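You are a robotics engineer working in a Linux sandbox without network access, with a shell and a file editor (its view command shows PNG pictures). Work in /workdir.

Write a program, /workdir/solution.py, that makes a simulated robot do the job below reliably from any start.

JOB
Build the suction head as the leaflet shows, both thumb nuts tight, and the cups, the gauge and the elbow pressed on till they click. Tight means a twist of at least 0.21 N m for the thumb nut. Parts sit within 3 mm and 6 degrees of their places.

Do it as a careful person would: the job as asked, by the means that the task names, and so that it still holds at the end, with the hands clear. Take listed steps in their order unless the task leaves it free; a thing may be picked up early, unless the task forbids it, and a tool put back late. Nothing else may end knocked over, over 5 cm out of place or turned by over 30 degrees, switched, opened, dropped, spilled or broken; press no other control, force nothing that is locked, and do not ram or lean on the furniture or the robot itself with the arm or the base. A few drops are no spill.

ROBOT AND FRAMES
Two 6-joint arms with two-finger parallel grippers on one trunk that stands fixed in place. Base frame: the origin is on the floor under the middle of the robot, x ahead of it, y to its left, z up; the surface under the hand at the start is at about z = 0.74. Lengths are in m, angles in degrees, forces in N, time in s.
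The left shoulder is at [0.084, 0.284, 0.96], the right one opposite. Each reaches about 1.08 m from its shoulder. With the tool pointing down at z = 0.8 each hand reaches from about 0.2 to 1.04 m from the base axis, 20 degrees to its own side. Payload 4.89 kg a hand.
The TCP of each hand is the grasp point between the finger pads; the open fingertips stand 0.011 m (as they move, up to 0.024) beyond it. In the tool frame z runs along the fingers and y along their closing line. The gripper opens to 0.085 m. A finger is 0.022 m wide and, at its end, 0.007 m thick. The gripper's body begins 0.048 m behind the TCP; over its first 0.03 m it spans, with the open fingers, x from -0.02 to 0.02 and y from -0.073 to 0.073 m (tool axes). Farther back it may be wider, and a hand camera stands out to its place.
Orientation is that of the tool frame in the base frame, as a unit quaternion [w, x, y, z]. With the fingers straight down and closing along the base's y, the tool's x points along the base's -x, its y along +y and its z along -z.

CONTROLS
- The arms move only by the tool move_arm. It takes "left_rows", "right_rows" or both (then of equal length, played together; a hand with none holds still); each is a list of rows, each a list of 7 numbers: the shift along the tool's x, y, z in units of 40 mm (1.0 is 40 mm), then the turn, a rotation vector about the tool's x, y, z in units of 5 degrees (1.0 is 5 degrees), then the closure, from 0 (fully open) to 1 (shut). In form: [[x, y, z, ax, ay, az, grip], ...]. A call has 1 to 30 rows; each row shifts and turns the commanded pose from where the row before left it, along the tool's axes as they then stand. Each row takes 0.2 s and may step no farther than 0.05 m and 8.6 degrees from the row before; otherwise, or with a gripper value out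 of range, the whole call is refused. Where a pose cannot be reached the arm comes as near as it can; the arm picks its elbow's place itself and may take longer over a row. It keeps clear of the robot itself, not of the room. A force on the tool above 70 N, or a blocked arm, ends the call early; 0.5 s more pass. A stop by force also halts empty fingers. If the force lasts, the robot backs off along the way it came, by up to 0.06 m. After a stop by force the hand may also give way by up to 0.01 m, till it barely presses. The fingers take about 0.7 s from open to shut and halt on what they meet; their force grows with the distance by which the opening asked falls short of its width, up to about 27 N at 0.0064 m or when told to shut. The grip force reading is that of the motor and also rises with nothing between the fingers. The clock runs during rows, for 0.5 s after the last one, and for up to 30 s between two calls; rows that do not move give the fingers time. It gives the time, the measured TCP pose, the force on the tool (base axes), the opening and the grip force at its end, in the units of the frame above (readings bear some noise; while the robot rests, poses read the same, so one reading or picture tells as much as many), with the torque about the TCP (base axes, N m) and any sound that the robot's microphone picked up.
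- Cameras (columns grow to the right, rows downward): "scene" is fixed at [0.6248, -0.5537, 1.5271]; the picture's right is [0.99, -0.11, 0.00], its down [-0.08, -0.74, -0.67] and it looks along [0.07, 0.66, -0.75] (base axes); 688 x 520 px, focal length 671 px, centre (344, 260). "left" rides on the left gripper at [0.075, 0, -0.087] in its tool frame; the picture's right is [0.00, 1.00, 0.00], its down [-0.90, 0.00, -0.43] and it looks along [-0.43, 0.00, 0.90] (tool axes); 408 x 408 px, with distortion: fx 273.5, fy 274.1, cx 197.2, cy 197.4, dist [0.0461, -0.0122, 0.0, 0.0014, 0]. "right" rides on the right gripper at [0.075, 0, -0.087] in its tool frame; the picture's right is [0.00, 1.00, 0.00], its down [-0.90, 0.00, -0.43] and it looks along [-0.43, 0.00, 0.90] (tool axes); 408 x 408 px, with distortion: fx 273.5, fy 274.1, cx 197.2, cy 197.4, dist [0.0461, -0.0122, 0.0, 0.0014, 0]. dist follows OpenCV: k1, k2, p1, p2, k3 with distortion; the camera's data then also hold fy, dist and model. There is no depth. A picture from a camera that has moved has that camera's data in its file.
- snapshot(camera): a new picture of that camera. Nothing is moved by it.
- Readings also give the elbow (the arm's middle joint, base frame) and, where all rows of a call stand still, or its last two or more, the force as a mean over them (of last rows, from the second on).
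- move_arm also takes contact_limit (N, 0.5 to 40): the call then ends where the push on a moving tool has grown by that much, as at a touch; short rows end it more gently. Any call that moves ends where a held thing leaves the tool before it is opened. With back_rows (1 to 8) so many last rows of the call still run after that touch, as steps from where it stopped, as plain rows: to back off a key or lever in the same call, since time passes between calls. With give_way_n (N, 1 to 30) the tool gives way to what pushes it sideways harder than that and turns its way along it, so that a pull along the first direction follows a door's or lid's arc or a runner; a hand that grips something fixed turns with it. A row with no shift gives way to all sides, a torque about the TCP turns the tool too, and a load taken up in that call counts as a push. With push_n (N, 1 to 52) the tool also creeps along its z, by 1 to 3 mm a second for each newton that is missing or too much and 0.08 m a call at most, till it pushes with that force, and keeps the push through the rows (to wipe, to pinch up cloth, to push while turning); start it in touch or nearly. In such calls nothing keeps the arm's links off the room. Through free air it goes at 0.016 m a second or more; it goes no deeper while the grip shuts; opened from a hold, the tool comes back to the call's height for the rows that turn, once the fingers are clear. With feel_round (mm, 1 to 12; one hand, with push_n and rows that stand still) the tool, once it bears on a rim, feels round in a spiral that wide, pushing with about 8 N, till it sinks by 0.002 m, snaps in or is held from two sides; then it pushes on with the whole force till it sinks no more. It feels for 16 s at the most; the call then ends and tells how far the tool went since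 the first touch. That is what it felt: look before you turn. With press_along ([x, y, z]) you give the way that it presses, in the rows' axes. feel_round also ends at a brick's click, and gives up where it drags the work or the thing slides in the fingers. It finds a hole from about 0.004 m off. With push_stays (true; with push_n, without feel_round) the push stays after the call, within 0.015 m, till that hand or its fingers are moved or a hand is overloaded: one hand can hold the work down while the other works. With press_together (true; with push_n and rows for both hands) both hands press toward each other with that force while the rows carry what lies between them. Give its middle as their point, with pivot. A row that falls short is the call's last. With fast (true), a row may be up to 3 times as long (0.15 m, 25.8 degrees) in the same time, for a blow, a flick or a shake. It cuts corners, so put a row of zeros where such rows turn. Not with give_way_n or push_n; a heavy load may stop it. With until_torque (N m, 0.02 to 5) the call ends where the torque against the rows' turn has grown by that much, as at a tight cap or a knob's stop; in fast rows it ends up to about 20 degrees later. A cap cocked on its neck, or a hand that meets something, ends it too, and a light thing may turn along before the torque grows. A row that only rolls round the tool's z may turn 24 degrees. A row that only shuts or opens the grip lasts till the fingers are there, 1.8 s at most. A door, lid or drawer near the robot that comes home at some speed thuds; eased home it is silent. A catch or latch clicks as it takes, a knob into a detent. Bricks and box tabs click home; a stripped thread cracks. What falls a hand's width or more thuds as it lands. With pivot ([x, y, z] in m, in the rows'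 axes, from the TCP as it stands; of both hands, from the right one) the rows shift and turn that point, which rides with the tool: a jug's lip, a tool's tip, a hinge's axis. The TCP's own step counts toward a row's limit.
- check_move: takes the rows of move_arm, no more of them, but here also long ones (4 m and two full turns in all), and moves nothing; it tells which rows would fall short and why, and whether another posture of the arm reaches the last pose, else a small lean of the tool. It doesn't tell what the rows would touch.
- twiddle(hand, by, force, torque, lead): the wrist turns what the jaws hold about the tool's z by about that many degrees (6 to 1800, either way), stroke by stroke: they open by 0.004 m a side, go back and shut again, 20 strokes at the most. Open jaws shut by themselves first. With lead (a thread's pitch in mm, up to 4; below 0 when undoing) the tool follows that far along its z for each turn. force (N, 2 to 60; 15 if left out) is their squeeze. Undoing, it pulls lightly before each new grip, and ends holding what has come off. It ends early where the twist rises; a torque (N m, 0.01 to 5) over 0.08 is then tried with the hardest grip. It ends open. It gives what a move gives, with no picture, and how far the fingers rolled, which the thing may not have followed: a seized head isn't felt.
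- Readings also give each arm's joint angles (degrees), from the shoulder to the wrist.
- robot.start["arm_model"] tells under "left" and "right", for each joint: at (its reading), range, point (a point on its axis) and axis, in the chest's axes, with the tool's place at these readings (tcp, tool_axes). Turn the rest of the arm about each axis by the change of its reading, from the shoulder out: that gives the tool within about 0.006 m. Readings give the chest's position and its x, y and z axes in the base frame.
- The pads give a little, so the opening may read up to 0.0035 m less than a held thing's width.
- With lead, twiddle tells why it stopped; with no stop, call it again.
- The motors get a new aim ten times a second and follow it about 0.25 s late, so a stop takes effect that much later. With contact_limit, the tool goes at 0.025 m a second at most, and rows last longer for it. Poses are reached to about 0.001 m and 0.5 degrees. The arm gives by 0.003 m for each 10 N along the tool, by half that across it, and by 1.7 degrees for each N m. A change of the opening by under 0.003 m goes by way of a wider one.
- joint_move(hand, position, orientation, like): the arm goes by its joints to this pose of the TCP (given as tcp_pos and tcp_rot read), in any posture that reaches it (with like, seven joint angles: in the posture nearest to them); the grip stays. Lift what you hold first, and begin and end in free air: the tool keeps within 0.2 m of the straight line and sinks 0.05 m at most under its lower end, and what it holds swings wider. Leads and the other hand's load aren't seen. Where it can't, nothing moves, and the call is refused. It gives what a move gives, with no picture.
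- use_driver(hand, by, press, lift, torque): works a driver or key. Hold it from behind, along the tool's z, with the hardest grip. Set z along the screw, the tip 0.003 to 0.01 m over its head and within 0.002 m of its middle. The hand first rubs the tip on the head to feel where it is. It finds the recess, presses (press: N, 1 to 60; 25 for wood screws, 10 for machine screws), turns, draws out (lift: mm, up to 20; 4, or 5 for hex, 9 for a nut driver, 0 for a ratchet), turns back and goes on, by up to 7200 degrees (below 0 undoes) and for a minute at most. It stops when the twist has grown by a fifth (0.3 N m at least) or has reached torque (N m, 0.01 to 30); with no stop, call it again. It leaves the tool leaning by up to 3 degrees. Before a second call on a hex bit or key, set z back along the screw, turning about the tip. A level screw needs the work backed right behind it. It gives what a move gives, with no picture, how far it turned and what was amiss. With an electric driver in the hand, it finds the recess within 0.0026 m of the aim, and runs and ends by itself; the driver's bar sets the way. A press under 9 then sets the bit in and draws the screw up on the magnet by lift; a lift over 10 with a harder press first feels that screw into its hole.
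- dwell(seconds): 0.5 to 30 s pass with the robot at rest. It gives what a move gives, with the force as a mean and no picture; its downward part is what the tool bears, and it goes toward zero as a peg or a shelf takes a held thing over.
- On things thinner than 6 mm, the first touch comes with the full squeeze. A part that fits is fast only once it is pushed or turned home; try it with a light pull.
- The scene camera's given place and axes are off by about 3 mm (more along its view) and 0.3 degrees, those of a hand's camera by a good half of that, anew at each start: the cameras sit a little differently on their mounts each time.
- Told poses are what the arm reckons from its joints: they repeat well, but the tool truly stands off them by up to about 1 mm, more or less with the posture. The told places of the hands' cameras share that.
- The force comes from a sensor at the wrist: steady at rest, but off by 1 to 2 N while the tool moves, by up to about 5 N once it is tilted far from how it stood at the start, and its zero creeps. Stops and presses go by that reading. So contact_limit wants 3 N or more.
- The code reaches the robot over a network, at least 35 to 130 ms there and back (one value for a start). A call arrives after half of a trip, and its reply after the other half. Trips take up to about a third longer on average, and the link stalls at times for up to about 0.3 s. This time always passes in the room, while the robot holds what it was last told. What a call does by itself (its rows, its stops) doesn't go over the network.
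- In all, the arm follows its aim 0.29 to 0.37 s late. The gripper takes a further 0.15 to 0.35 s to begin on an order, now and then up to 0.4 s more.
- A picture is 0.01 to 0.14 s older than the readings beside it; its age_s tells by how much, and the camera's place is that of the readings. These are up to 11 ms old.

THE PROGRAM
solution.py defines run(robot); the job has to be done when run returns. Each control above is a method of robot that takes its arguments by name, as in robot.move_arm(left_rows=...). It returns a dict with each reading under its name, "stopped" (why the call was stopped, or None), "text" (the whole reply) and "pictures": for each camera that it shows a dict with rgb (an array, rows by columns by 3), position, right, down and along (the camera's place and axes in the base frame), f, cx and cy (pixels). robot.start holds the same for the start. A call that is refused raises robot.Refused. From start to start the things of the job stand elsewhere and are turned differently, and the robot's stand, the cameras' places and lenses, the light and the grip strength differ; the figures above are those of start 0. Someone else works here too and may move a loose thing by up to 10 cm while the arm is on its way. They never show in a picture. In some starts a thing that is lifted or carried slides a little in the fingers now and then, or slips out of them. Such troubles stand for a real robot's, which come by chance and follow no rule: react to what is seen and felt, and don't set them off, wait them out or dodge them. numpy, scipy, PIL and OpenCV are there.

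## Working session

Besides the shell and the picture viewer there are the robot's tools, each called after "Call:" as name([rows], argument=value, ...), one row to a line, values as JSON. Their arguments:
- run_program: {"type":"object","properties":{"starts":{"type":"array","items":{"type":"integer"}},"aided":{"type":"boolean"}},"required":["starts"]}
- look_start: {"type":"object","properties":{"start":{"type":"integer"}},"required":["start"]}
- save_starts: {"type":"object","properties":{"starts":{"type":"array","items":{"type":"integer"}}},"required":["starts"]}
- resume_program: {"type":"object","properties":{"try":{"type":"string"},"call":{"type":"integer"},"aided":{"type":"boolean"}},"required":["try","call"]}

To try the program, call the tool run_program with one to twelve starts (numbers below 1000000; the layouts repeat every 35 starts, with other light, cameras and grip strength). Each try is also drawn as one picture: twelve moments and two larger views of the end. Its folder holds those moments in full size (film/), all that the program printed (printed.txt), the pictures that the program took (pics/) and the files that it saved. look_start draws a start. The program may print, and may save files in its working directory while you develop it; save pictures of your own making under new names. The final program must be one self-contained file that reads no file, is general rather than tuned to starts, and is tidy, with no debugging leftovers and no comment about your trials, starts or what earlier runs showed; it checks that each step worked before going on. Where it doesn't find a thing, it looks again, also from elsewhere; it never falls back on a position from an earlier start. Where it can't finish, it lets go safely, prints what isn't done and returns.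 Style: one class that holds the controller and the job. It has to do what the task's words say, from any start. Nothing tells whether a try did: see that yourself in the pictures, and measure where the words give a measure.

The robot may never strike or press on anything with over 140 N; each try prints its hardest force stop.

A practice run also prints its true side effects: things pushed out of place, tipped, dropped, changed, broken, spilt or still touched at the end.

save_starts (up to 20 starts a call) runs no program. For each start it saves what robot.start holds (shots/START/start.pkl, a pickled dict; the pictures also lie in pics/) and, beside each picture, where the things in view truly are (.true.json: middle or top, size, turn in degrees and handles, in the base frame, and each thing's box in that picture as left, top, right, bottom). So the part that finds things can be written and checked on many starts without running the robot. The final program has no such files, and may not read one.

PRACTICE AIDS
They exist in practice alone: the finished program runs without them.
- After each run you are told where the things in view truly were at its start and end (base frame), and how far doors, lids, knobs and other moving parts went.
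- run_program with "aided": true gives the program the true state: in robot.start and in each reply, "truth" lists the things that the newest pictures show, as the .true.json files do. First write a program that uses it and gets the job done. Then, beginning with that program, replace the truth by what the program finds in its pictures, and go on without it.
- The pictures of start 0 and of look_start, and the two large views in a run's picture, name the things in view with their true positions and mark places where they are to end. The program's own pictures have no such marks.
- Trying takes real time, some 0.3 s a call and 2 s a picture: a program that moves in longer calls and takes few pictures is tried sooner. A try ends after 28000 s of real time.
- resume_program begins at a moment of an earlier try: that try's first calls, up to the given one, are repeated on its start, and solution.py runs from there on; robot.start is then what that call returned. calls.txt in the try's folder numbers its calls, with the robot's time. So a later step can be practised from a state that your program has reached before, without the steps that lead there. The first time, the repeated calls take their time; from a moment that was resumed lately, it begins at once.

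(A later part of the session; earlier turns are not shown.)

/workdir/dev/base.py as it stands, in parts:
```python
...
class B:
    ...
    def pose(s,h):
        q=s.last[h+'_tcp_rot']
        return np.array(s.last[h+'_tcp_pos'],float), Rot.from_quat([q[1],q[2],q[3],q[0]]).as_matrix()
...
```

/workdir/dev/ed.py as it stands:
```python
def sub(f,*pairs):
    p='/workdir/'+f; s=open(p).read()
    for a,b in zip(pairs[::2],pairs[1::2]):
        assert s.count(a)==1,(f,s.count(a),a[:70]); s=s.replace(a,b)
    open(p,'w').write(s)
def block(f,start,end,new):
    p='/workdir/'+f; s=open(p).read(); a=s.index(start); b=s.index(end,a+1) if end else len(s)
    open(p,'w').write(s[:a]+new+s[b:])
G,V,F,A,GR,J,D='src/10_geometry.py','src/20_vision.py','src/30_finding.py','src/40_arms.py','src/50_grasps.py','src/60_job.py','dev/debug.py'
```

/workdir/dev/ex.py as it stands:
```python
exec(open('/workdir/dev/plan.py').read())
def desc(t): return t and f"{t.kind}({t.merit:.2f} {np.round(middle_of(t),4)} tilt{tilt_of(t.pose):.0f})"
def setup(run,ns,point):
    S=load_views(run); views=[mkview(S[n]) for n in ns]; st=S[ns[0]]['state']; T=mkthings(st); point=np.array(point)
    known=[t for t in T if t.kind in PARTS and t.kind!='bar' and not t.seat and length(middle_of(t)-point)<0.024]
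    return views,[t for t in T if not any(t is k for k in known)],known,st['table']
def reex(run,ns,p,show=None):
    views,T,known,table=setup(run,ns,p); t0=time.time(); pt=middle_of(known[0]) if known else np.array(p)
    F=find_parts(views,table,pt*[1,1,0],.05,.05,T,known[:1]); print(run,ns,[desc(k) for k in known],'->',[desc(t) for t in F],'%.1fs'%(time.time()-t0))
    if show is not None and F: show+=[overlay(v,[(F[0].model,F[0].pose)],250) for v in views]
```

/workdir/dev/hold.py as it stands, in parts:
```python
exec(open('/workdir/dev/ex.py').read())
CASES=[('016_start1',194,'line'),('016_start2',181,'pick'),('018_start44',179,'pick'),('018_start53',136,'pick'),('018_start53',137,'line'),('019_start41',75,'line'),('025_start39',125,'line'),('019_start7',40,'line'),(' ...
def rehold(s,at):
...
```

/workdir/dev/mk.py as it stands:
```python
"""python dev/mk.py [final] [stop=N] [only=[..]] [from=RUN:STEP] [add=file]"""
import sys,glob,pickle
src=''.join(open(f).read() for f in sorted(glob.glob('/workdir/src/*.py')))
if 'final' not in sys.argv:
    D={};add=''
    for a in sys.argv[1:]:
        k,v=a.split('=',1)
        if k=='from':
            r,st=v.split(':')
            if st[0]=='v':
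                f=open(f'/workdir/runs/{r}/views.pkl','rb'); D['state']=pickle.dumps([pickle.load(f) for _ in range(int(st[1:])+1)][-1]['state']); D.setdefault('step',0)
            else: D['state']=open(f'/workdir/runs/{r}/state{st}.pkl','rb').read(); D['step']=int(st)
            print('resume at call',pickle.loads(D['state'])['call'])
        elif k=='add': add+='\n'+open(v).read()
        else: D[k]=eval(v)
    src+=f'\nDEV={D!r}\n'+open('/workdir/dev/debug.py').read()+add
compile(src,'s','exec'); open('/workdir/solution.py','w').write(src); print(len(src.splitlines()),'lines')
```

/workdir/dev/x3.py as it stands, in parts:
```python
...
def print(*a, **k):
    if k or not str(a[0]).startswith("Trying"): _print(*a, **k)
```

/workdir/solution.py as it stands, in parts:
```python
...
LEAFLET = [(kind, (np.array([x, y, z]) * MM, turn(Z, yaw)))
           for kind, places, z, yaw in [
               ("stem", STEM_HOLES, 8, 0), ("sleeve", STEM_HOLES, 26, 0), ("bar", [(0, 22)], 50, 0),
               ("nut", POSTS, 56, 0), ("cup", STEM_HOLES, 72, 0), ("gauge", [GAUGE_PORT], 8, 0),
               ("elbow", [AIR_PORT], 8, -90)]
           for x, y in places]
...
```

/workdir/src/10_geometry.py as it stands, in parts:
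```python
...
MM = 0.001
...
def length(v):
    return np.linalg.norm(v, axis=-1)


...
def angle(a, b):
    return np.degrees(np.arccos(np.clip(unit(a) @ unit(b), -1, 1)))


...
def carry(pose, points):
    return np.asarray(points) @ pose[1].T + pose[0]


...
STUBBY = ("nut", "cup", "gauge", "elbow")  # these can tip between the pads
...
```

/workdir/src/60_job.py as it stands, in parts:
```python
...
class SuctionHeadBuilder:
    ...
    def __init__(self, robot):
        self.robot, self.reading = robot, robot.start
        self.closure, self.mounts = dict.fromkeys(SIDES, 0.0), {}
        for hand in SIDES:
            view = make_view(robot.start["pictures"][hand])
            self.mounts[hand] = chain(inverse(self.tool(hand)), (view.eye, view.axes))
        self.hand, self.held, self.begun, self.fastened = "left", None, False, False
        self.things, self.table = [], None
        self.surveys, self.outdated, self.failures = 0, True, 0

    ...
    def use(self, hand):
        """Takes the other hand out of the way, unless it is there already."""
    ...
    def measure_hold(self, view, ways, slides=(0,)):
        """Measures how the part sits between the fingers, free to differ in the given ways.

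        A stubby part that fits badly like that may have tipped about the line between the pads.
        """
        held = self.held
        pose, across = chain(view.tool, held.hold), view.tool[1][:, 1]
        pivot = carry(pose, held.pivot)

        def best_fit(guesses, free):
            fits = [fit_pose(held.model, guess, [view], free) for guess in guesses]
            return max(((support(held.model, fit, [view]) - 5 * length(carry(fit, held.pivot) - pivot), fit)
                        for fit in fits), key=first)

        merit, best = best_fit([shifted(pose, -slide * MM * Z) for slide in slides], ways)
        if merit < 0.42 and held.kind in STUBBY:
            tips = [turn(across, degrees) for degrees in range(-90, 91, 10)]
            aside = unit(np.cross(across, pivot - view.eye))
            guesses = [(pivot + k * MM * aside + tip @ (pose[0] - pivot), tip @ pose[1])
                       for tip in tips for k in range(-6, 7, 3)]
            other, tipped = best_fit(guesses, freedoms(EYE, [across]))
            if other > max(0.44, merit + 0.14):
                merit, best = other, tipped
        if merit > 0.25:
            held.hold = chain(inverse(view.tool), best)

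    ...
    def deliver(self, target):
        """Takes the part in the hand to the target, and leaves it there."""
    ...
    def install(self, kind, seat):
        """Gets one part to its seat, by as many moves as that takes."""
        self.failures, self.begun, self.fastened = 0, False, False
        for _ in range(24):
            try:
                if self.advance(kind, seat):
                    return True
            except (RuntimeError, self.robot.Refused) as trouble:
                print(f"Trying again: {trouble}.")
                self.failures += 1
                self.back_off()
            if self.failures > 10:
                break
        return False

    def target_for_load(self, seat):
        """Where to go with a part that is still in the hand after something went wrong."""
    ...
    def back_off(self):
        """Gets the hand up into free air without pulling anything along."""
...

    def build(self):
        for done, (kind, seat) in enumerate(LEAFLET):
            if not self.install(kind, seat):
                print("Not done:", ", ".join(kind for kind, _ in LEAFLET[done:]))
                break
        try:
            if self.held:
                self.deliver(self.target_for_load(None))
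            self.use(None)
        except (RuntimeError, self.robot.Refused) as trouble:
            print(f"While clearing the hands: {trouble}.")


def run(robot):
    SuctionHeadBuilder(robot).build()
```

```bash
cd /workdir && cat > /tmp/e.py <<'EOF'
exec(open('/workdir/dev/ed.py').read())
sub(J,'''        A stubby part that fits badly like that may have tipped about the line between the pads.
''','''        A stubby part that fits badly like that may have slid far, or tipped between the pads.
''',
'if merit < 0.42 and held.kind in STUBBY:','if merit < 0.5 and held.kind in STUBBY:',
'''            if other > max(0.44, merit + 0.14):
''','''            differs = length(carry(tipped, held.pivot) - pivot) > 4 * MM or angle(tipped[1][:, 2], pose[1][:, 2]) > 5
            if differs and other > max(0.44, merit + 0.14):
''')
EOF
python /tmp/e.py; awk 'length>120{print FILENAME":"FNR": "length}' src/*.py; sed -i "s/('019_start7',40,'line')/('030_start45',4,'line')/" dev/hold.py; OMP_NUM_THREADS=1 python dev/hold.py | cut -c1-120; python dev/mk.py
```

```text
016_start1 194 elbow line sup 0.21 n125 -> 0.58 n124 [-0.  -0.2  5.7] 0 gap 14.8
016_start2 181 elbow pick sup 0.43 n119 -> 0.54 n127 [-0.5  0.4  0. ] 0 gap 15.2
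018_start44 179 gauge pick sup 0.22 n201 -> 0.47 n200 [-7.2 -5.3  0. ] 51 gap 40.0
018_start53 136 cup pick sup 0.30 n97 -> 0.67 n218 [-5.9  2.5 -3.1] 49 gap 26.8
018_start53 137 cup line sup 0.28 n98 -> 0.62 n218 [-3.2  6.   3. ] 49 gap 26.8
019_start41 75 gauge line sup 0.59 n189 -> 0.71 n195 [-0.  -0.1  3.5] 0 gap 39.4
025_start39 125 cup line sup 0.61 n171 -> 0.65 n172 [-0.1  0.   0.2] 0 gap 26.9
030_start45 4 elbow line sup 0.42 n162 -> 0.67 n162 [-5.   5.3 -3.8] 1 gap 28.3
021_start46 147 cup pick sup 0.33 n51 -> 0.74 n66 [ 0.6 -1.7  1.9] 15 gap 28.0
025_start43 65 sleeve line sup 0.26 n56 -> 0.27 n56 [-0.  -0.3  0.5] 0 gap 15.6
025_start53 203 elbow pick sup 0.24 n5 -> 0.24 n5 [0. 0. 0.] 0 gap 35.9
025_start76 129 cup line sup 0.24 n121 -> 0.32 n125 [ 0.2 -0.1  5.3] 0 gap 27.1
1858 lines
```

Call:
run_program(starts=[82,83,84,85,86,87,88,89,90,91,92,93])

```text
start 82: the program ran to its end; ended at 953 s after 566 calls; force stops 0; side effects: none; picture: runs/031_start82/film.png
truly, at the start (base frame, m): vacuum manifold middle [0.663, 0.049, 0.774], turned -87.0 degrees; brass stem middle [0.68, 0.348, 0.783], turned -75.0 degrees; nylon sleeve middle [0.647, -0.357, 0.752], turned 31.0 degrees; brass stem middle [0.696, 0.291, 0.783], turned -75.0 degrees; nylon sleeve middle [0.852, -0.156, 0.752], turned 122.0 degrees; brass stem middle [0.738, 0.364, 0.783], turned -75.0 degrees; nylon sleeve middle [0.83, -0.225, 0.752], turned 171.0 degrees; brass stem middle [0.754, 0.306, 0.783], turned -75.0 degrees; nylon sleeve middle [0.871, -0.256, 0.752], turned 26.0 degrees; clamp bar middle [0.83, 0.099, 0.757], turned -102.0 degrees; suction cup middle [0.821, -0.098, 0.752], turned -102.0 degrees; suction cup middle [0.548, -0.194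, 0.752], turned 138.0 degrees; suction cup middle [0.881, -0.105, 0.752], turned -31.0 degrees; suction cup middle [0.541, -0.008, 0.752], turned -105.0 degrees; thumb nut middle [0.695, -0.341, 0.747], turned 23.0 degrees; thumb nut middle [0.778, -0.325, 0.749], turned -53.0 degrees
truly, at the end (base frame, m): vacuum manifold middle [0.663, 0.05, 0.774], turned -87.0 degrees; brass stem middle [0.689, -0.015, 0.784], turned -101.0 degrees; brass stem middle [0.684, 0.073, 0.784], turned -100.0 degrees; clamp bar middle [0.685, 0.051, 0.793], turned -86.0 degrees; suction cup middle [0.684, 0.073, 0.824], turned -69.0 degrees; suction cup middle [0.689, -0.015, 0.824], turned 144.0 degrees; suction cup middle [0.686, 0.029, 0.824], turned -3.0 degrees; suction cup middle [0.682, 0.117, 0.824], turned -87.0 degrees; thumb nut middle [0.692, -0.065, 0.803], turned 19.0 degrees; thumb nut middle [0.679, 0.167, 0.803], turned -37.0 degrees; vacuum gauge middle [0.639, 0.092, 0.768], turned 112.0 degrees; air elbow middle [0.637, 0.004, 0.766], turned -87.0 degrees
Trying again: the sleeve has been moved.
Trying again: no sleeve is where it was last seen.

start 83: the program ran to its end; ended at 888 s after 553 calls; force stops 0; side effects: none; picture: runs/031_start83/film.png
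truly, at the start (base frame, m): vacuum manifold middle [0.653, -0.031, 0.774], turned 27.0 degrees; brass stem middle [0.676, 0.202, 0.783], turned -81.0 degrees; nylon sleeve middle [0.625, -0.23, 0.752], turned 50.0 degrees; brass stem middle [0.686, 0.143, 0.783], turned -81.0 degrees; nylon sleeve middle [0.653, -0.469, 0.752], turned 76.0 degrees; brass stem middle [0.735, 0.212, 0.783], turned -81.0 degrees; nylon sleeve middle [0.559, -0.255, 0.752], turned -169.0 degrees; brass stem middle [0.745, 0.153, 0.783], turned -81.0 degrees; nylon sleeve middle [0.673, -0.195, 0.752], turned 74.0 degrees; clamp bar middle [0.86, -0.036, 0.757], turned -101.0 degrees; suction cup middle [0.728, -0.177, 0.752], turned 45.0 degrees; suction cup middle [0.722, -0.379, 0.76], turned -18.0 degrees; suction cup middle [0.79, -0.199, 0.752], turned 173.0 degrees; suction cup middle [0.936, -0.38, 0.752], turned -41.0 degrees; thumb nut middle [0.847, -0.462, 0.747], turned -83.0 degrees; thumb nut middle [0.547, -0.317, 0.747], turned -14.0 degrees
truly, at the end (base frame, m): vacuum manifold middle [0.653, -0.032, 0.774], turned 27.0 degrees; brass stem middle [0.663, -0.002, 0.784], turned -88.0 degrees; nylon sleeve middle [0.623, -0.023, 0.778], turned 30.0 degrees; brass stem middle [0.584, -0.042, 0.784], turned -97.0 degrees; nylon sleeve middle [0.702, 0.017, 0.778], turned 117.0 degrees; brass stem middle [0.702, 0.018, 0.784], turned -96.0 degrees; nylon sleeve middle [0.663, -0.002, 0.778], turned -155.0 degrees; brass stem middle [0.623, -0.023, 0.784], turned -83.0 degrees; nylon sleeve middle [0.584, -0.042, 0.778], turned 85.0 degrees; clamp bar middle [0.643, -0.012, 0.793], turned 27.0 degrees; suction cup middle [0.584, -0.042, 0.824], turned 57.0 degrees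; suction cup middle [0.663, -0.002, 0.824], turned 26.0 degrees; suction cup middle [0.623, -0.023, 0.824], turned -130.0 degrees; suction cup middle [0.702, 0.018, 0.824], turned -14.0 degrees; thumb nut middle [0.747, 0.04, 0.803], turned -68.0 degrees; thumb nut middle [0.54, -0.065, 0.803], turned -10.0 degrees

start 84: the program ran to its end; ended at 1075 s after 637 calls; force stops 0; side effects: none; picture: runs/031_start84/film.png
truly, at the start (base frame, m): vacuum manifold middle [0.594, -0.107, 0.774], turned 94.0 degrees; brass stem middle [0.716, 0.151, 0.783], turned -92.0 degrees; nylon sleeve middle [0.802, -0.432, 0.76], turned 131.0 degrees; brass stem middle [0.714, 0.091, 0.783], turned -92.0 degrees; nylon sleeve middle [0.65, -0.497, 0.752], turned -156.0 degrees; brass stem middle [0.776, 0.149, 0.783], turned -92.0 degrees; nylon sleeve middle [0.86, -0.343, 0.752], turned -111.0 degrees; brass stem middle [0.774, 0.089, 0.783], turned -92.0 degrees; nylon sleeve middle [0.737, -0.231, 0.752], turned 39.0 degrees; clamp bar middle [0.83, -0.095, 0.757], turned -87.0 degrees; suction cup middle [0.553, -0.35, 0.752], turned 164.0 degrees; suction cup middle [0.92, -0.428, 0.752], turned 16.0 degrees; suction cup middle [0.809, -0.273, 0.752], turned -25.0 degrees; suction cup middle [0.545, -0.284, 0.752], turned 34.0 degrees; thumb nut middle [0.565, -0.457, 0.747], turned -24.0 degrees; thumb nut middle [0.804, -0.54, 0.747], turned 53.0 degrees
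truly, at the end (base frame, m): vacuum manifold middle [0.593, -0.107, 0.774], turned 94.0 degrees; clamp bar middle [0.571, -0.108, 0.793], turned -87.0 degrees; suction cup middle [0.572, -0.13, 0.824], turned -177.0 degrees; suction cup middle [0.567, -0.042, 0.824], turned 50.0 degrees; suction cup middle [0.57, -0.086, 0.824], turned -6.0 degrees; suction cup middle [0.576, -0.174, 0.824], turned 52.0 degrees; thumb nut middle [0.579, -0.224, 0.803], turned -22.0 degrees; thumb nut middle [0.564, 0.008, 0.803], turned 81.0 degrees; vacuum gauge middle [0.618, -0.149, 0.768], turned 60.0 degrees; air elbow middle [0.619, -0.061, 0.766], turned 94.0 degrees; peg board middle [0.71, -0.383, 0.747], turned -90.0 degrees
Trying again: the sleeve has been moved.
Trying again: no sleeve is where it was last seen.
Trying again: the elbow slipped out of the fingers.
Trying again: the elbow is not on its seat.

start 85: the program ran to its end; ended at 950 s after 541 calls; force stops 0; side effects: none; picture: runs/031_start85/film.png
truly, at the start (base frame, m): vacuum manifold middle [0.73, -0.082, 0.774], turned -97.0 degrees; brass stem middle [0.693, 0.221, 0.783], turned -87.0 degrees; nylon sleeve middle [0.782, -0.254, 0.752], turned 34.0 degrees; brass stem middle [0.696, 0.161, 0.783], turned -87.0 degrees; nylon sleeve middle [0.64, -0.436, 0.76], turned 142.0 degrees; brass stem middle [0.753, 0.223, 0.783], turned -87.0 degrees; nylon sleeve middle [0.56, -0.077, 0.752], turned 50.0 degrees; brass stem middle [0.756, 0.164, 0.783], turned -87.0 degrees; nylon sleeve middle [0.572, -0.155, 0.752], turned -6.0 degrees; clamp bar middle [0.835, -0.1, 0.757], turned -90.0 degrees; suction cup middle [0.572, -0.27, 0.752], turned 130.0 degrees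; suction cup middle [0.629, -0.318, 0.76], turned 155.0 degrees; suction cup middle [0.88, -0.224, 0.752], turned 30.0 degrees; suction cup middle [0.719, -0.399, 0.76], turned 24.0 degrees; thumb nut middle [0.548, -0.499, 0.747], turned 13.0 degrees; thumb nut middle [0.681, -0.251, 0.747], turned 170.0 degrees
truly, at the end (base frame, m): vacuum manifold middle [0.73, -0.082, 0.774], turned -97.0 degrees; brass stem middle [0.743, -0.15, 0.784], turned -109.0 degrees; clamp bar middle [0.751, -0.084, 0.793], turned -98.0 degrees; suction cup middle [0.754, -0.063, 0.824], turned 123.0 degrees; suction cup middle [0.748, -0.106, 0.824], turned 179.0 degrees; suction cup middle [0.76, -0.019, 0.824], turned 53.0 degrees; suction cup middle [0.743, -0.15, 0.824], turned 45.0 degrees; thumb nut middle [0.736, -0.2, 0.803], turned 31.0 degrees; thumb nut middle [0.766, 0.03, 0.803], turned 172.0 degrees; vacuum gauge middle [0.713, -0.036, 0.768], turned -89.0 degrees; air elbow middle [0.695, -0.122, 0.766], turned -98.0 degrees; peg board middle [0.71, -0.382, 0.747], turned -90.0 degrees

start 86: the program ran to its end; ended at 887 s after 518 calls; force stops 0; side effects: none; picture: runs/031_start86/film.png
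truly, at the start (base frame, m): vacuum manifold middle [0.687, -0.063, 0.774], turned -121.0 degrees; brass stem middle [0.657, 0.19, 0.783], turned -92.0 degrees; nylon sleeve middle [0.705, -0.438, 0.76], turned 62.0 degrees; brass stem middle [0.655, 0.13, 0.783], turned -92.0 degrees; nylon sleeve middle [0.827, -0.219, 0.752], turned -92.0 degrees; brass stem middle [0.717, 0.188, 0.783], turned -92.0 degrees; nylon sleeve middle [0.95, -0.101, 0.752], turned 98.0 degrees; brass stem middle [0.715, 0.128, 0.783], turned -92.0 degrees; nylon sleeve middle [0.96, -0.264, 0.752], turned 91.0 degrees; clamp bar middle [0.883, -0.165, 0.757], turned -83.0 degrees; suction cup middle [0.623, -0.288, 0.752], turned -34.0 degrees; suction cup middle [0.886, -0.344, 0.752], turned 61.0 degrees; suction cup middle [0.752, -0.356, 0.76], turned -93.0 degrees; suction cup middle [0.698, -0.293, 0.752], turned -21.0 degrees; thumb nut middle [0.711, -0.505, 0.755], turned 58.0 degrees; thumb nut middle [0.892, -0.505, 0.747], turned -29.0 degrees
truly, at the end (base frame, m): vacuum manifold middle [0.685, -0.063, 0.774], turned -122.0 degrees; brass stem middle [0.669, -0.13, 0.784], turned -123.0 degrees; nylon sleeve middle [0.739, -0.018, 0.778], turned -78.0 degrees; brass stem middle [0.738, -0.018, 0.784], turned -109.0 degrees; clamp bar middle [0.703, -0.074, 0.793], turned -122.0 degrees; suction cup middle [0.715, -0.056, 0.824], turned -66.0 degrees; suction cup middle [0.669, -0.13, 0.824], turned 88.0 degrees; suction cup middle [0.692, -0.093, 0.824], turned -65.0 degrees; suction cup middle [0.738, -0.018, 0.824], turned 7.0 degrees; thumb nut middle [0.764, 0.025, 0.803], turned 82.0 degrees; thumb nut middle [0.643, -0.173, 0.803], turned -22.0 degrees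; vacuum gauge middle [0.689, -0.014, 0.768], turned -87.0 degrees; air elbow middle [0.637, -0.085, 0.766], turned -122.0 degrees

start 87: the program ran to its end; ended at 1100 s after 637 calls; force stops 0; side effects: none; picture: runs/031_start87/film.png
truly, at the start (base frame, m): vacuum manifold middle [0.585, 0.08, 0.774], turned 78.0 degrees; brass stem middle [0.624, 0.325, 0.783], turned -88.0 degrees; nylon sleeve middle [0.796, -0.11, 0.752], turned 142.0 degrees; brass stem middle [0.627, 0.266, 0.783], turned -88.0 degrees; nylon sleeve middle [0.727, 0.093, 0.752], turned -95.0 degrees; brass stem middle [0.684, 0.328, 0.783], turned -88.0 degrees; nylon sleeve middle [0.665, -0.101, 0.752], turned 133.0 degrees; brass stem middle [0.687, 0.268, 0.783], turned -88.0 degrees; nylon sleeve middle [0.705, 0.019, 0.752], turned -141.0 degrees; clamp bar middle [0.837, 0.055, 0.757], turned -86.0 degrees; suction cup middle [0.836, -0.187, 0.752], turned 113.0 degrees; suction cup middle [0.843, -0.241, 0.752], turned -22.0 degrees; suction cup middle [0.772, -0.391, 0.752], turned 89.0 degrees; suction cup middle [0.558, -0.234, 0.752], turned 160.0 degrees; thumb nut middle [0.724, -0.041, 0.747], turned -33.0 degrees; thumb nut middle [0.774, -0.313, 0.752], turned -137.0 degrees
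truly, at the end (base frame, m): vacuum manifold middle [0.584, 0.078, 0.774], turned 79.0 degrees; brass stem middle [0.567, 0.104, 0.784], turned -129.0 degrees; brass stem middle [0.558, 0.061, 0.784], turned -114.0 degrees; clamp bar middle [0.563, 0.082, 0.793], turned -101.0 degrees; suction cup middle [0.558, 0.061, 0.824], turned 86.0 degrees; suction cup middle [0.567, 0.104, 0.824], turned 11.0 degrees; suction cup middle [0.575, 0.147, 0.824], turned 139.0 degrees; suction cup middle [0.55, 0.017, 0.824], turned 180.0 degrees; thumb nut middle [0.54, -0.032, 0.803], turned -26.0 degrees; thumb nut middle [0.585, 0.196, 0.803], turned -92.0 degrees; vacuum gauge middle [0.597, 0.031, 0.768], turned -120.0 degrees; air elbow middle [0.621, 0.116, 0.766], turned 79.0 degrees
Trying again: the nut slipped out of the fingers.
Trying again: the nut is not on its seat.
Trying again: no gauge is where it was last seen.

start 88: the program ran to its end; ended at 979 s after 558 calls; force stops 0; side effects: none; picture: runs/031_start88/film.png
truly, at the start (base frame, m): vacuum manifold middle [0.834, -0.041, 0.774], turned -92.0 degrees; brass stem middle [0.71, 0.228, 0.783], turned -89.0 degrees; nylon sleeve middle [0.969, -0.251, 0.752], turned 47.0 degrees; brass stem middle [0.711, 0.168, 0.783], turned -89.0 degrees; nylon sleeve middle [0.928, -0.34, 0.748], turned 93.0 degrees; brass stem middle [0.77, 0.229, 0.783], turned -89.0 degrees; nylon sleeve middle [0.758, -0.062, 0.752], turned -43.0 degrees; brass stem middle [0.771, 0.169, 0.783], turned -89.0 degrees; nylon sleeve middle [0.927, -0.224, 0.752], turned 61.0 degrees; clamp bar middle [0.966, -0.042, 0.757], turned -94.0 degrees; suction cup middle [0.808, -0.451, 0.752],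 turned 53.0 degrees; suction cup middle [1.038, -0.378, 0.752], turned -66.0 degrees; suction cup middle [0.715, -0.214, 0.752], turned 58.0 degrees; suction cup middle [0.659, -0.467, 0.752], turned -130.0 degrees; thumb nut middle [0.656, -0.289, 0.747], turned -87.0 degrees; thumb nut middle [0.727, -0.118, 0.747], turned -32.0 degrees
truly, at the end (base frame, m): vacuum manifold middle [0.835, -0.041, 0.774], turned -93.0 degrees; brass stem middle [0.854, -0.108, 0.784], turned -123.0 degrees; nylon sleeve middle [0.855, -0.064, 0.778], turned 59.0 degrees; brass stem middle [0.858, -0.02, 0.784], turned -76.0 degrees; nylon sleeve middle [0.854, -0.108, 0.778], turned -94.0 degrees; brass stem middle [0.856, -0.064, 0.784], turned -135.0 degrees; nylon sleeve middle [0.861, 0.024, 0.778], turned -63.0 degrees; brass stem middle [0.86, 0.024, 0.784], turned -93.0 degrees; nylon sleeve middle [0.858, -0.019, 0.778], turned 99.0 degrees; clamp bar middle [0.858, -0.042, 0.793], turned -93.0 degrees; suction cup middle [0.856, -0.064, 0.824], turned 81.0 degrees; suction cup middle [0.858, -0.02, 0.824], turned -31.0 degrees; suction cup middle [0.86, 0.024, 0.824], turned 70.0 degrees; suction cup middle [0.854, -0.108, 0.824], turned -103.0 degrees; thumb nut middle [0.852, -0.158, 0.803], turned -97.0 degrees; thumb nut middle [0.862, 0.074, 0.803], turned -40.0 degrees

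start 89: the program ran to its end; ended at 1224 s after 680 calls; force stops 0; side effects: none; picture: runs/031_start89/film.png
truly, at the start (base frame, m): vacuum manifold middle [0.753, 0.066, 0.774], turned 93.0 degrees; brass stem middle [0.696, 0.379, 0.783], turned -109.0 degrees; nylon sleeve middle [0.671, -0.278, 0.748], turned -89.0 degrees; brass stem middle [0.677, 0.322, 0.783], turned -109.0 degrees; nylon sleeve middle [0.636, -0.023, 0.752], turned 113.0 degrees; brass stem middle [0.753, 0.359, 0.783], turned -109.0 degrees; nylon sleeve middle [0.651, 0.152, 0.752], turned -169.0 degrees; brass stem middle [0.733, 0.302, 0.783], turned -109.0 degrees; nylon sleeve middle [0.585, -0.109, 0.752], turned 71.0 degrees; clamp bar middle [0.861, 0.075, 0.757], turned -87.0 degrees; suction cup middle [0.769, -0.297, 0.76], turned 114.0 degrees; suction cup middle [0.608, -0.226, 0.752], turned -115.0 degrees; suction cup middle [0.91, -0.114, 0.752], turned 70.0 degrees; suction cup middle [0.837, -0.302, 0.76], turned -72.0 degrees; thumb nut middle [0.693, -0.1, 0.747], turned -2.0 degrees; thumb nut middle [0.98, -0.19, 0.747], turned -48.0 degrees
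truly, at the end (base frame, m): vacuum manifold middle [0.75, 0.065, 0.774], turned 94.0 degrees; brass stem middle [0.724, 0.129, 0.784], turned -134.0 degrees; nylon sleeve middle [0.723, 0.129, 0.778], turned -54.0 degrees; brass stem middle [0.73, 0.042, 0.784], turned -135.0 degrees; nylon sleeve middle [0.734, -0.002, 0.778], turned 115.0 degrees; brass stem middle [0.727, 0.085, 0.784], turned -134.0 degrees; nylon sleeve middle [0.731, 0.042, 0.778], turned -178.0 degrees; brass stem middle [0.734, -0.003, 0.784], turned 21.0 degrees; nylon sleeve middle [0.727, 0.085, 0.778], turned 103.0 degrees; clamp bar middle [0.728, 0.064, 0.793], turned -86.0 degrees; suction cup middle [0.724, 0.129, 0.824], turned 147.0 degrees; suction cup middle [0.73, 0.042, 0.824], turned -95.0 degrees; suction cup middle [0.734, -0.003, 0.824], turned 73.0 degrees; suction cup middle [0.727, 0.085, 0.824], turned -38.0 degrees; thumb nut middle [0.72, 0.179, 0.803], turned -36.0 degrees; vacuum gauge middle [0.776, 0.023, 0.768], turned -129.0 degrees
Trying again: the stem slipped out of the fingers.
Trying again: the stem is not on its seat.
Trying again: the bar slipped out of the fingers.

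start 90: the program ran to its end; ended at 1053 s after 604 calls; force stops 0; side effects: none; picture: runs/031_start90/film.png
truly, at the start (base frame, m): vacuum manifold middle [0.656, 0.006, 0.774], turned -11.0 degrees; brass stem middle [0.654, 0.358, 0.783], turned -121.0 degrees; nylon sleeve middle [0.634, -0.118, 0.752], turned 75.0 degrees; brass stem middle [0.623, 0.306, 0.783], turned -121.0 degrees; nylon sleeve middle [0.736, -0.291, 0.76], turned 69.0 degrees; brass stem middle [0.705, 0.327, 0.783], turned -121.0 degrees; nylon sleeve middle [0.916, -0.115, 0.752], turned -63.0 degrees; brass stem middle [0.675, 0.276, 0.783], turned -121.0 degrees; nylon sleeve middle [0.663, -0.3, 0.76], turned 81.0 degrees; clamp bar middle [0.846, 0.047, 0.757], turned -89.0 degrees; suction cup middle [0.781, -0.096, 0.752], turned 21.0 degrees; suction cup middle [0.683, -0.105, 0.752], turned -4.0 degrees; suction cup middle [0.51, -0.271, 0.752], turned -129.0 degrees; suction cup middle [0.676, -0.213, 0.76], turned 134.0 degrees; thumb nut middle [0.835, -0.295, 0.747], turned 84.0 degrees; thumb nut middle [0.844, -0.411, 0.747], turned 54.0 degrees
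truly, at the end (base frame, m): vacuum manifold middle [0.655, 0.005, 0.774], turned -11.0 degrees; brass stem middle [0.724, 0.014, 0.784], turned -146.0 degrees; nylon sleeve middle [0.595, 0.039, 0.778], turned 92.0 degrees; brass stem middle [0.638, 0.031, 0.784], turned -162.0 degrees; nylon sleeve middle [0.682, 0.023, 0.778], turned 90.0 degrees; brass stem middle [0.681, 0.023, 0.784], turned -146.0 degrees; nylon sleeve middle [0.724, 0.013, 0.778], turned -42.0 degrees; nylon sleeve middle [0.639, 0.03, 0.778], turned 114.0 degrees; clamp bar middle [0.66, 0.026, 0.793], turned -11.0 degrees; suction cup middle [0.638, 0.031, 0.824], turned 11.0 degrees; suction cup middle [0.595, 0.039, 0.824], turned 1.0 degrees; suction cup middle [0.724, 0.014, 0.824], turned 14.0 degrees; suction cup middle [0.681, 0.023, 0.824], turned 153.0 degrees; thumb nut middle [0.546, 0.049, 0.803], turned 95.0 degrees; thumb nut middle [0.774, 0.005, 0.803], turned 69.0 degrees; vacuum gauge middle [0.608, -0.008, 0.768], turned -136.0 degrees
Trying again: the sleeve has been moved.
Trying again: no sleeve is where it was last seen.

start 91: the program ran to its end; ended at 1073 s after 593 calls; force stops 0; side effects: none; picture: runs/031_start91/film.png
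truly, at the start (base frame, m): vacuum manifold middle [0.724, 0.068, 0.774], turned -97.0 degrees; brass stem middle [0.703, 0.349, 0.783], turned -87.0 degrees; nylon sleeve middle [0.924, -0.17, 0.752], turned 129.0 degrees; brass stem middle [0.706, 0.289, 0.783], turned -87.0 degrees; nylon sleeve middle [0.672, -0.114, 0.752], turned -52.0 degrees; brass stem middle [0.763, 0.352, 0.783], turned -87.0 degrees; nylon sleeve middle [0.845, -0.282, 0.752], turned 13.0 degrees; brass stem middle [0.766, 0.292, 0.783], turned -87.0 degrees; nylon sleeve middle [0.925, 0.126, 0.752], turned 99.0 degrees; clamp bar middle [0.831, 0.002, 0.757], turned -95.0 degrees; suction cup middle [0.633, -0.205, 0.76], turned 4.0 degrees; suction cup middle [0.577, -0.022, 0.752], turned -55.0 degrees; suction cup middle [0.55, 0.063, 0.752], turned 71.0 degrees; suction cup middle [0.548, -0.147, 0.752], turned -7.0 degrees; thumb nut middle [0.585, -0.093, 0.747], turned -101.0 degrees; thumb nut middle [0.858, -0.364, 0.747], turned 29.0 degrees
truly, at the end (base frame, m): vacuum manifold middle [0.724, 0.068, 0.774], turned -98.0 degrees; brass stem middle [0.742, 0.043, 0.784], turned -110.0 degrees; nylon sleeve middle [0.742, 0.042, 0.778], turned 152.0 degrees; brass stem middle [0.748, 0.086, 0.784], turned -111.0 degrees; nylon sleeve middle [0.749, 0.086, 0.778], turned -33.0 degrees; brass stem middle [0.737, -0.001, 0.784], turned -112.0 degrees; nylon sleeve middle [0.736, -0.001, 0.778], turned 14.0 degrees; brass stem middle [0.754, 0.13, 0.784], turned -97.0 degrees; nylon sleeve middle [0.754, 0.13, 0.778], turned 134.0 degrees; clamp bar middle [0.745, 0.064, 0.793], turned -98.0 degrees; suction cup middle [0.742, 0.043, 0.824], turned 24.0 degrees; suction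 cup middle [0.748, 0.086, 0.824], turned -90.0 degrees; suction cup middle [0.754, 0.13, 0.824], turned 77.0 degrees; suction cup middle [0.737, -0.001, 0.824], turned 33.0 degrees; thumb nut middle [0.761, 0.18, 0.803], turned -96.0 degrees; thumb nut middle [0.73, -0.05, 0.803], turned 28.0 degrees
Trying again: no cup is where it was last seen.

start 92: the program ran to its end; ended at 1132 s after 659 calls; force stops 0; side effects: none; picture: runs/031_start92/film.png
truly, at the start (base frame, m): vacuum manifold middle [0.834, 0.081, 0.774], turned -87.0 degrees; brass stem middle [0.688, 0.365, 0.783], turned -102.0 degrees; nylon sleeve middle [1.024, -0.079, 0.752], turned 142.0 degrees; brass stem middle [0.675, 0.306, 0.783], turned -102.0 degrees; nylon sleeve middle [0.734, 0.028, 0.752], turned 101.0 degrees; brass stem middle [0.747, 0.352, 0.783], turned -102.0 degrees; nylon sleeve middle [0.925, -0.199, 0.748], turned 92.0 degrees; brass stem middle [0.734, 0.293, 0.783], turned -102.0 degrees; nylon sleeve middle [0.87, -0.391, 0.752], turned 112.0 degrees; clamp bar middle [0.949, 0.016, 0.757], turned -91.0 degrees; suction cup middle [0.683, -0.297, 0.752], turned -155.0 degrees; suction cup middle [0.961, -0.226, 0.752], turned -128.0 degrees; suction cup middle [0.669, -0.148, 0.752], turned 38.0 degrees; suction cup middle [0.778, -0.108, 0.752], turned -171.0 degrees; thumb nut middle [0.866, -0.277, 0.755], turned -104.0 degrees; thumb nut middle [0.763, -0.384, 0.747], turned -84.0 degrees
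truly, at the end (base frame, m): vacuum manifold middle [0.833, 0.08, 0.774], turned -87.0 degrees; brass stem middle [0.858, 0.016, 0.784], turned -124.0 degrees; nylon sleeve middle [0.853, 0.103, 0.778], turned 135.0 degrees; brass stem middle [0.853, 0.103, 0.784], turned -112.0 degrees; nylon sleeve middle [0.85, 0.147, 0.778], turned 104.0 degrees; brass stem middle [0.856, 0.06, 0.784], turned -132.0 degrees; nylon sleeve middle [0.856, 0.06, 0.778], turned -145.0 degrees; brass stem middle [0.851, 0.147, 0.784], turned -112.0 degrees; nylon sleeve middle [0.858, 0.016, 0.778], turned 142.0 degrees; clamp bar middle [0.854, 0.081, 0.793], turned -87.0 degrees; suction cup middle [0.858, 0.016, 0.824], turned -106.0 degrees; suction cup middle [0.856, 0.06, 0.824], turned -64.0 degrees; suction cup middle [0.853, 0.103, 0.824], turned 25.0 degrees; suction cup middle [0.851, 0.147, 0.824], turned -151.0 degrees; thumb nut middle [0.848, 0.198, 0.803], turned -82.0 degrees; thumb nut middle [0.861, -0.034, 0.803], turned -76.0 degrees
Trying again: the stem slipped out of the fingers.
Trying again: the stem is not on its seat.
Trying again: no sleeve is where it was last seen.

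start 93: the program ran to its end; ended at 960 s after 536 calls; force stops 0; side effects: none; picture: runs/031_start93/film.png
truly, at the start (base frame, m): vacuum manifold middle [0.774, -0.103, 0.774], turned 100.0 degrees; brass stem middle [0.729, 0.15, 0.783], turned -76.0 degrees; nylon sleeve middle [0.89, -0.353, 0.752], turned -92.0 degrees; brass stem middle [0.743, 0.092, 0.783], turned -76.0 degrees; nylon sleeve middle [0.842, -0.521, 0.752], turned 105.0 degrees; brass stem middle [0.787, 0.164, 0.783], turned -76.0 degrees; nylon sleeve middle [0.623, -0.467, 0.752], turned 175.0 degrees; brass stem middle [0.802, 0.106, 0.783], turned -76.0 degrees; nylon sleeve middle [0.959, -0.122, 0.752], turned 24.0 degrees; clamp bar middle [0.888, -0.115, 0.757], turned -89.0 degrees; suction cup middle [0.697, -0.447, 0.76], turned 119.0 degrees; suction cup middle [0.937, -0.419, 0.752], turned -124.0 degrees; suction cup middle [0.67, -0.271, 0.752], turned 128.0 degrees; suction cup middle [0.932, -0.324, 0.752], turned 114.0 degrees; thumb nut middle [0.63, -0.186, 0.747], turned -153.0 degrees; thumb nut middle [0.738, -0.346, 0.755], turned 135.0 degrees
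truly, at the end (base frame, m): vacuum manifold middle [0.774, -0.103, 0.774], turned 100.0 degrees; brass stem middle [0.748, -0.085, 0.784], turned -98.0 degrees; nylon sleeve middle [0.756, -0.129, 0.778], turned -55.0 degrees; brass stem middle [0.763, -0.172, 0.784], turned -96.0 degrees; nylon sleeve middle [0.741, -0.042, 0.778], turned 139.0 degrees; brass stem middle [0.741, -0.042, 0.784], turned -96.0 degrees; nylon sleeve middle [0.747, -0.085, 0.778], turned -158.0 degrees; brass stem middle [0.756, -0.129, 0.784], turned -96.0 degrees; nylon sleeve middle [0.763, -0.172, 0.778], turned 64.0 degrees; clamp bar middle [0.752, -0.107, 0.793], turned -80.0 degrees; suction cup middle [0.748, -0.085, 0.824], turned 144.0 degrees; suction cup middle [0.741, -0.042, 0.824], turned -100.0 degrees; suction cup middle [0.763, -0.172, 0.824], turned 137.0 degrees; suction cup middle [0.756, -0.129, 0.824], turned 124.0 degrees; thumb nut middle [0.733, 0.007, 0.803], turned -169.0 degrees; thumb nut middle [0.771, -0.221, 0.803], turned 130.0 degrees
```

```bash
cd /workdir; python dev/sum.py 031 2>&1 | grep -v "inspect v[0-9]*+1" | cut -c1-160
```

```text
031_start82 last: 16elbow | [566 t953 r1020] END
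     6sleeve the sleeve has been moved @156/v57 
     6sleeve no sleeve is where it was last seen @166/v61 
     13cup feel @471 
     14cup feel @494 
     16elbow feel @560 
031_start83 last: 16elbow | [553 t888 r931] END
     15gauge feel @510 
031_start84 last: 16elbow | [637 t1075 r1164] END
     4sleeve the sleeve has been moved @121/v45 
     4sleeve no sleeve is where it was last seen @131/v49 
     15gauge hold v148 d [0.03 0.05 5.13] [-0.  0. -0.] @526 
     16elbow the elbow slipped out of the fingers @563/v159 
     16elbow inspect v171+3 elbow None None @590 
     16elbow the elbow is not on its seat @590/v174 
     16elbow feel @631 
031_start85 last: 16elbow | [541 t950 r995] END
     15gauge feel @483 
     16elbow heard: pop'] @527 
031_start86 last: 16elbow | [518 t887 r935] END
031_start87 last: 16elbow | [637 t1100 r1153] END
     3stem hold v40 d [ 0.    0.14 11.14] [ 0. -0.  0.] @106 
     9nut the nut slipped out of the fingers @229/v76 
     9nut inspect v88+3 nut None None @256 
     9nut the nut is not on its seat @256/v91 
     14cup hold v142 d [-0.01 -0.02  2.78] [0. 0. 0.] @500 
     15gauge no gauge is where it was last seen @517/v148 
     15gauge feel @577 
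031_start88 last: 16elbow | [558 t979 r1051] END
     15gauge feel @502 
031_start89 last: 16elbow | [680 t1224 r1365] END
     0stem the stem slipped out of the fingers @45/v22 
     0stem inspect v34+3 stem None None @72 
     0stem the stem is not on its seat @72/v37 
     0stem refit v41 rack [0.79 3.77] @87 
     0stem feel @92 x2
     0stem refit v43 rack [-0.71 -3.02] @101 
     8bar the bar slipped out of the fingers @280/v98 
031_start90 last: 16elbow | [604 t1053 r1111] END
     5sleeve the sleeve has been moved @138/v51 
     5sleeve no sleeve is where it was last seen @148/v55 
     16elbow feel @580 
031_start91 last: 16elbow | [593 t1073 r1088] END
     12cup no cup is where it was last seen @404/v111 
031_start92 last: 16elbow | [659 t1132 r1183] END
     0stem inspect v23+2 stem 0.56 [ 0.2 -0.1 -1.5] @55 
     1stem the stem slipped out of the fingers @66/v29 
     1stem inspect v41+3 stem None None @93 
     1stem the stem is not on its seat @93/v44 
     2stem inspect v55+2 stem 0.58 [ 0.5 -0.1 -1.8] @137 
     3stem hold v61 d [ 0.   -0.03  3.09] [-0. -0. -0.] @149 
     7sleeve no sleeve is where it was last seen @272/v97 
     16elbow feel @653 
031_start93 last: 16elbow | [536 t960 r987] END
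     15gauge feel @485 
```

```bash
cd /workdir; python - <<'EOF'
import glob,re
for f in sorted(glob.glob('/workdir/runs/026_*/log.txt')+glob.glob('/workdir/runs/031_*/log.txt')):
    t=open(f).read(); tw=[]
    for m in re.finditer(r'tighten True idle (\S+) (\[.*\])',t):
        v=eval(m[2]); tw.append(round(max(min(a,b) for a,b in zip([0]+v,v))-float(m[1]),2))
    print(f.split('/')[-2][9:],t.count('snap')-t.count('pop'),tw,end=' | ')
EOF
python dev/mk.py final; head -30 solution.py | cut -c1-120; grep -n "DEV\|pickle\|open(\|truth" solution.py
```

```text
57 6 [0.27, 0.3] | 65 6 [0.3, 0.31] | 70 6 [0.32, 0.3] | 71 6 [0.35, 0.32] | 72 6 [0.31, 0.31] | 73 6 [0.31, 0.35] | 75 6 [0.37, 0.31] | 77 6 [0.31, 0.3] | 78 6 [0.31, 0.34] | 79 6 [0.41, 0.33] | 80 6 [0.36, 0.31] | 81 6 [0.32, 0.4] | 82 6 [0.35, 0.35] | 83 6 [0.32, 0.28] | 84 6 [0.32, 0.33] | 85 6 [0.35, 0.32] | 86 6 [0.3, 0.31] | 87 6 [0.32, 0.31] | 88 6 [0.3, 0.33] | 89 6 [0.31, 0.34] | 90 6 [0.31, 0.33] | 91 6 [0.31, 0.31] | 92 6 [0.36, 0.34] | 93 6 [0.31, 0.42] | 1763 lines
"""Builds the suction head of the leaflet with two arms and their cameras.

Every thing is known by its shape. It is found by colour, and its pose is then measured by
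fitting the edges of that shape to pictures. A pose is a pair (position, rotation matrix).
"""
import itertools
import re
from functools import lru_cache
from types import SimpleNamespace as Record

import cv2
import numpy as np
from scipy.spatial import ConvexHull, cKDTree
from scipy.spatial.transform import Rotation

MM = 0.001
X, Y, Z = EYE = np.eye(3)
FINGERS_DOWN = np.diag([-1.0, 1.0, -1.0])
TABLE = 0.740
CHANCE = np.random.default_rng(0)


# ---------------------------------------------------------------- poses

def first(pair):
    return pair[0]


def unit(v):
    return v / np.maximum(np.linalg.norm(v, axis=-1, keepdims=True), 1e-12)
```

```bash
cd /workdir && cat > /tmp/e.py <<'EOF'
exec(open('/workdir/dev/ed.py').read())
s=open('/workdir/src/60_job.py').read()
i=s.index('    def build(self):'); j=s.index('def run(robot):')
s=s[:i]+'''    def clear_hands(self):
        """Puts down what is still held, and takes both hands away from the work."""
        for _ in range(3):
            try:
                if self.held:
                    self.deliver(self.target_for_load(None))
                self.use(None)
                return
            except self.troubles as trouble:
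                print(f"While clearing the hands: {trouble}.")
                self.back_off()

    def build(self):
        for done, (kind, seat) in enumerate(LEAFLET):
            if not self.install(kind, seat):
                print("Not done:", ", ".join(kind for kind, _ in LEAFLET[done:]))
                break
        else:
            print("The suction head is built: all parts are seated, the nuts tight, the rest clicked on.")
        self.clear_hands()


'''+s[j:]
s=s.replace('except (RuntimeError, self.robot.Refused) as trouble','except self.troubles as trouble')
s=s.replace('''        self.robot, self.reading = robot, robot.start
''','''        self.robot, self.reading = robot, robot.start
        self.troubles = (RuntimeError, ValueError, cv2.error, robot.Refused)
''')
s=s.replace("all parts are seated, the nuts tight, the rest clicked on.","both nuts are tight; cups, gauge and elbow have clicked.")
open('/workdir/src/60_job.py','w').write(s)
EOF
python /tmp/e.py; python dev/mk.py final; awk 'length>120{print FILENAME":"FNR": "length}' solution.py; grep -n "troubles\|print(" solution.py; grep -n "#" solution.py | grep -v -- "-----" | cut -c1-150; cp solution.py dev/final_v1.py
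```

```text
1773 lines
1037:        self.troubles = (RuntimeError, ValueError, cv2.error, robot.Refused)
1718:            except self.troubles as trouble:
1719:                print(f"Trying again: {trouble}.")
1747:        except self.troubles as trouble:
1748:            print(f"While backing off: {trouble}.")
1758:            except self.troubles as trouble:
1759:                print(f"While clearing the hands: {trouble}.")
1765:                print("Not done:", ", ".join(kind for kind, _ in LEAFLET[done:]))
1768:            print("The suction head is built: both nuts are tight; cups, gauge and elbow have clicked.")
171:# tilts: how it can lie. The rest are mm above its foot: where it is thickest, the band on which
172:# the fingers bear, how low a fingertip should and may come, and how far it slides to its seat.
183:BELLOWS = (11, 14), 24.6  # the band and the width by which a cup is taken from behind
184:STEM_ENDS = [((12, 18), 16), ((56, 73), 8)]  # the same for a stem whose middle is hemmed in
186:# The leaflet, step by step: each part and its pose in the manifold's frame.
195:STUBBY = ("nut", "cup", "gauge", "elbow")  # these can tip between the pads
854:WORK_AREA = np.array([0.64, 0, TABLE])  # the middle of what both hands reach with ease
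1025:# Spots in the tool frame at which a thing is looked at.
1027:PITCH = 1.25 * MM  # of the studs' thread
1028:TIGHT = 0.21  # N m
1029:GIVE = 0.42 * MM  # of arm and pads, for each newton of push
```

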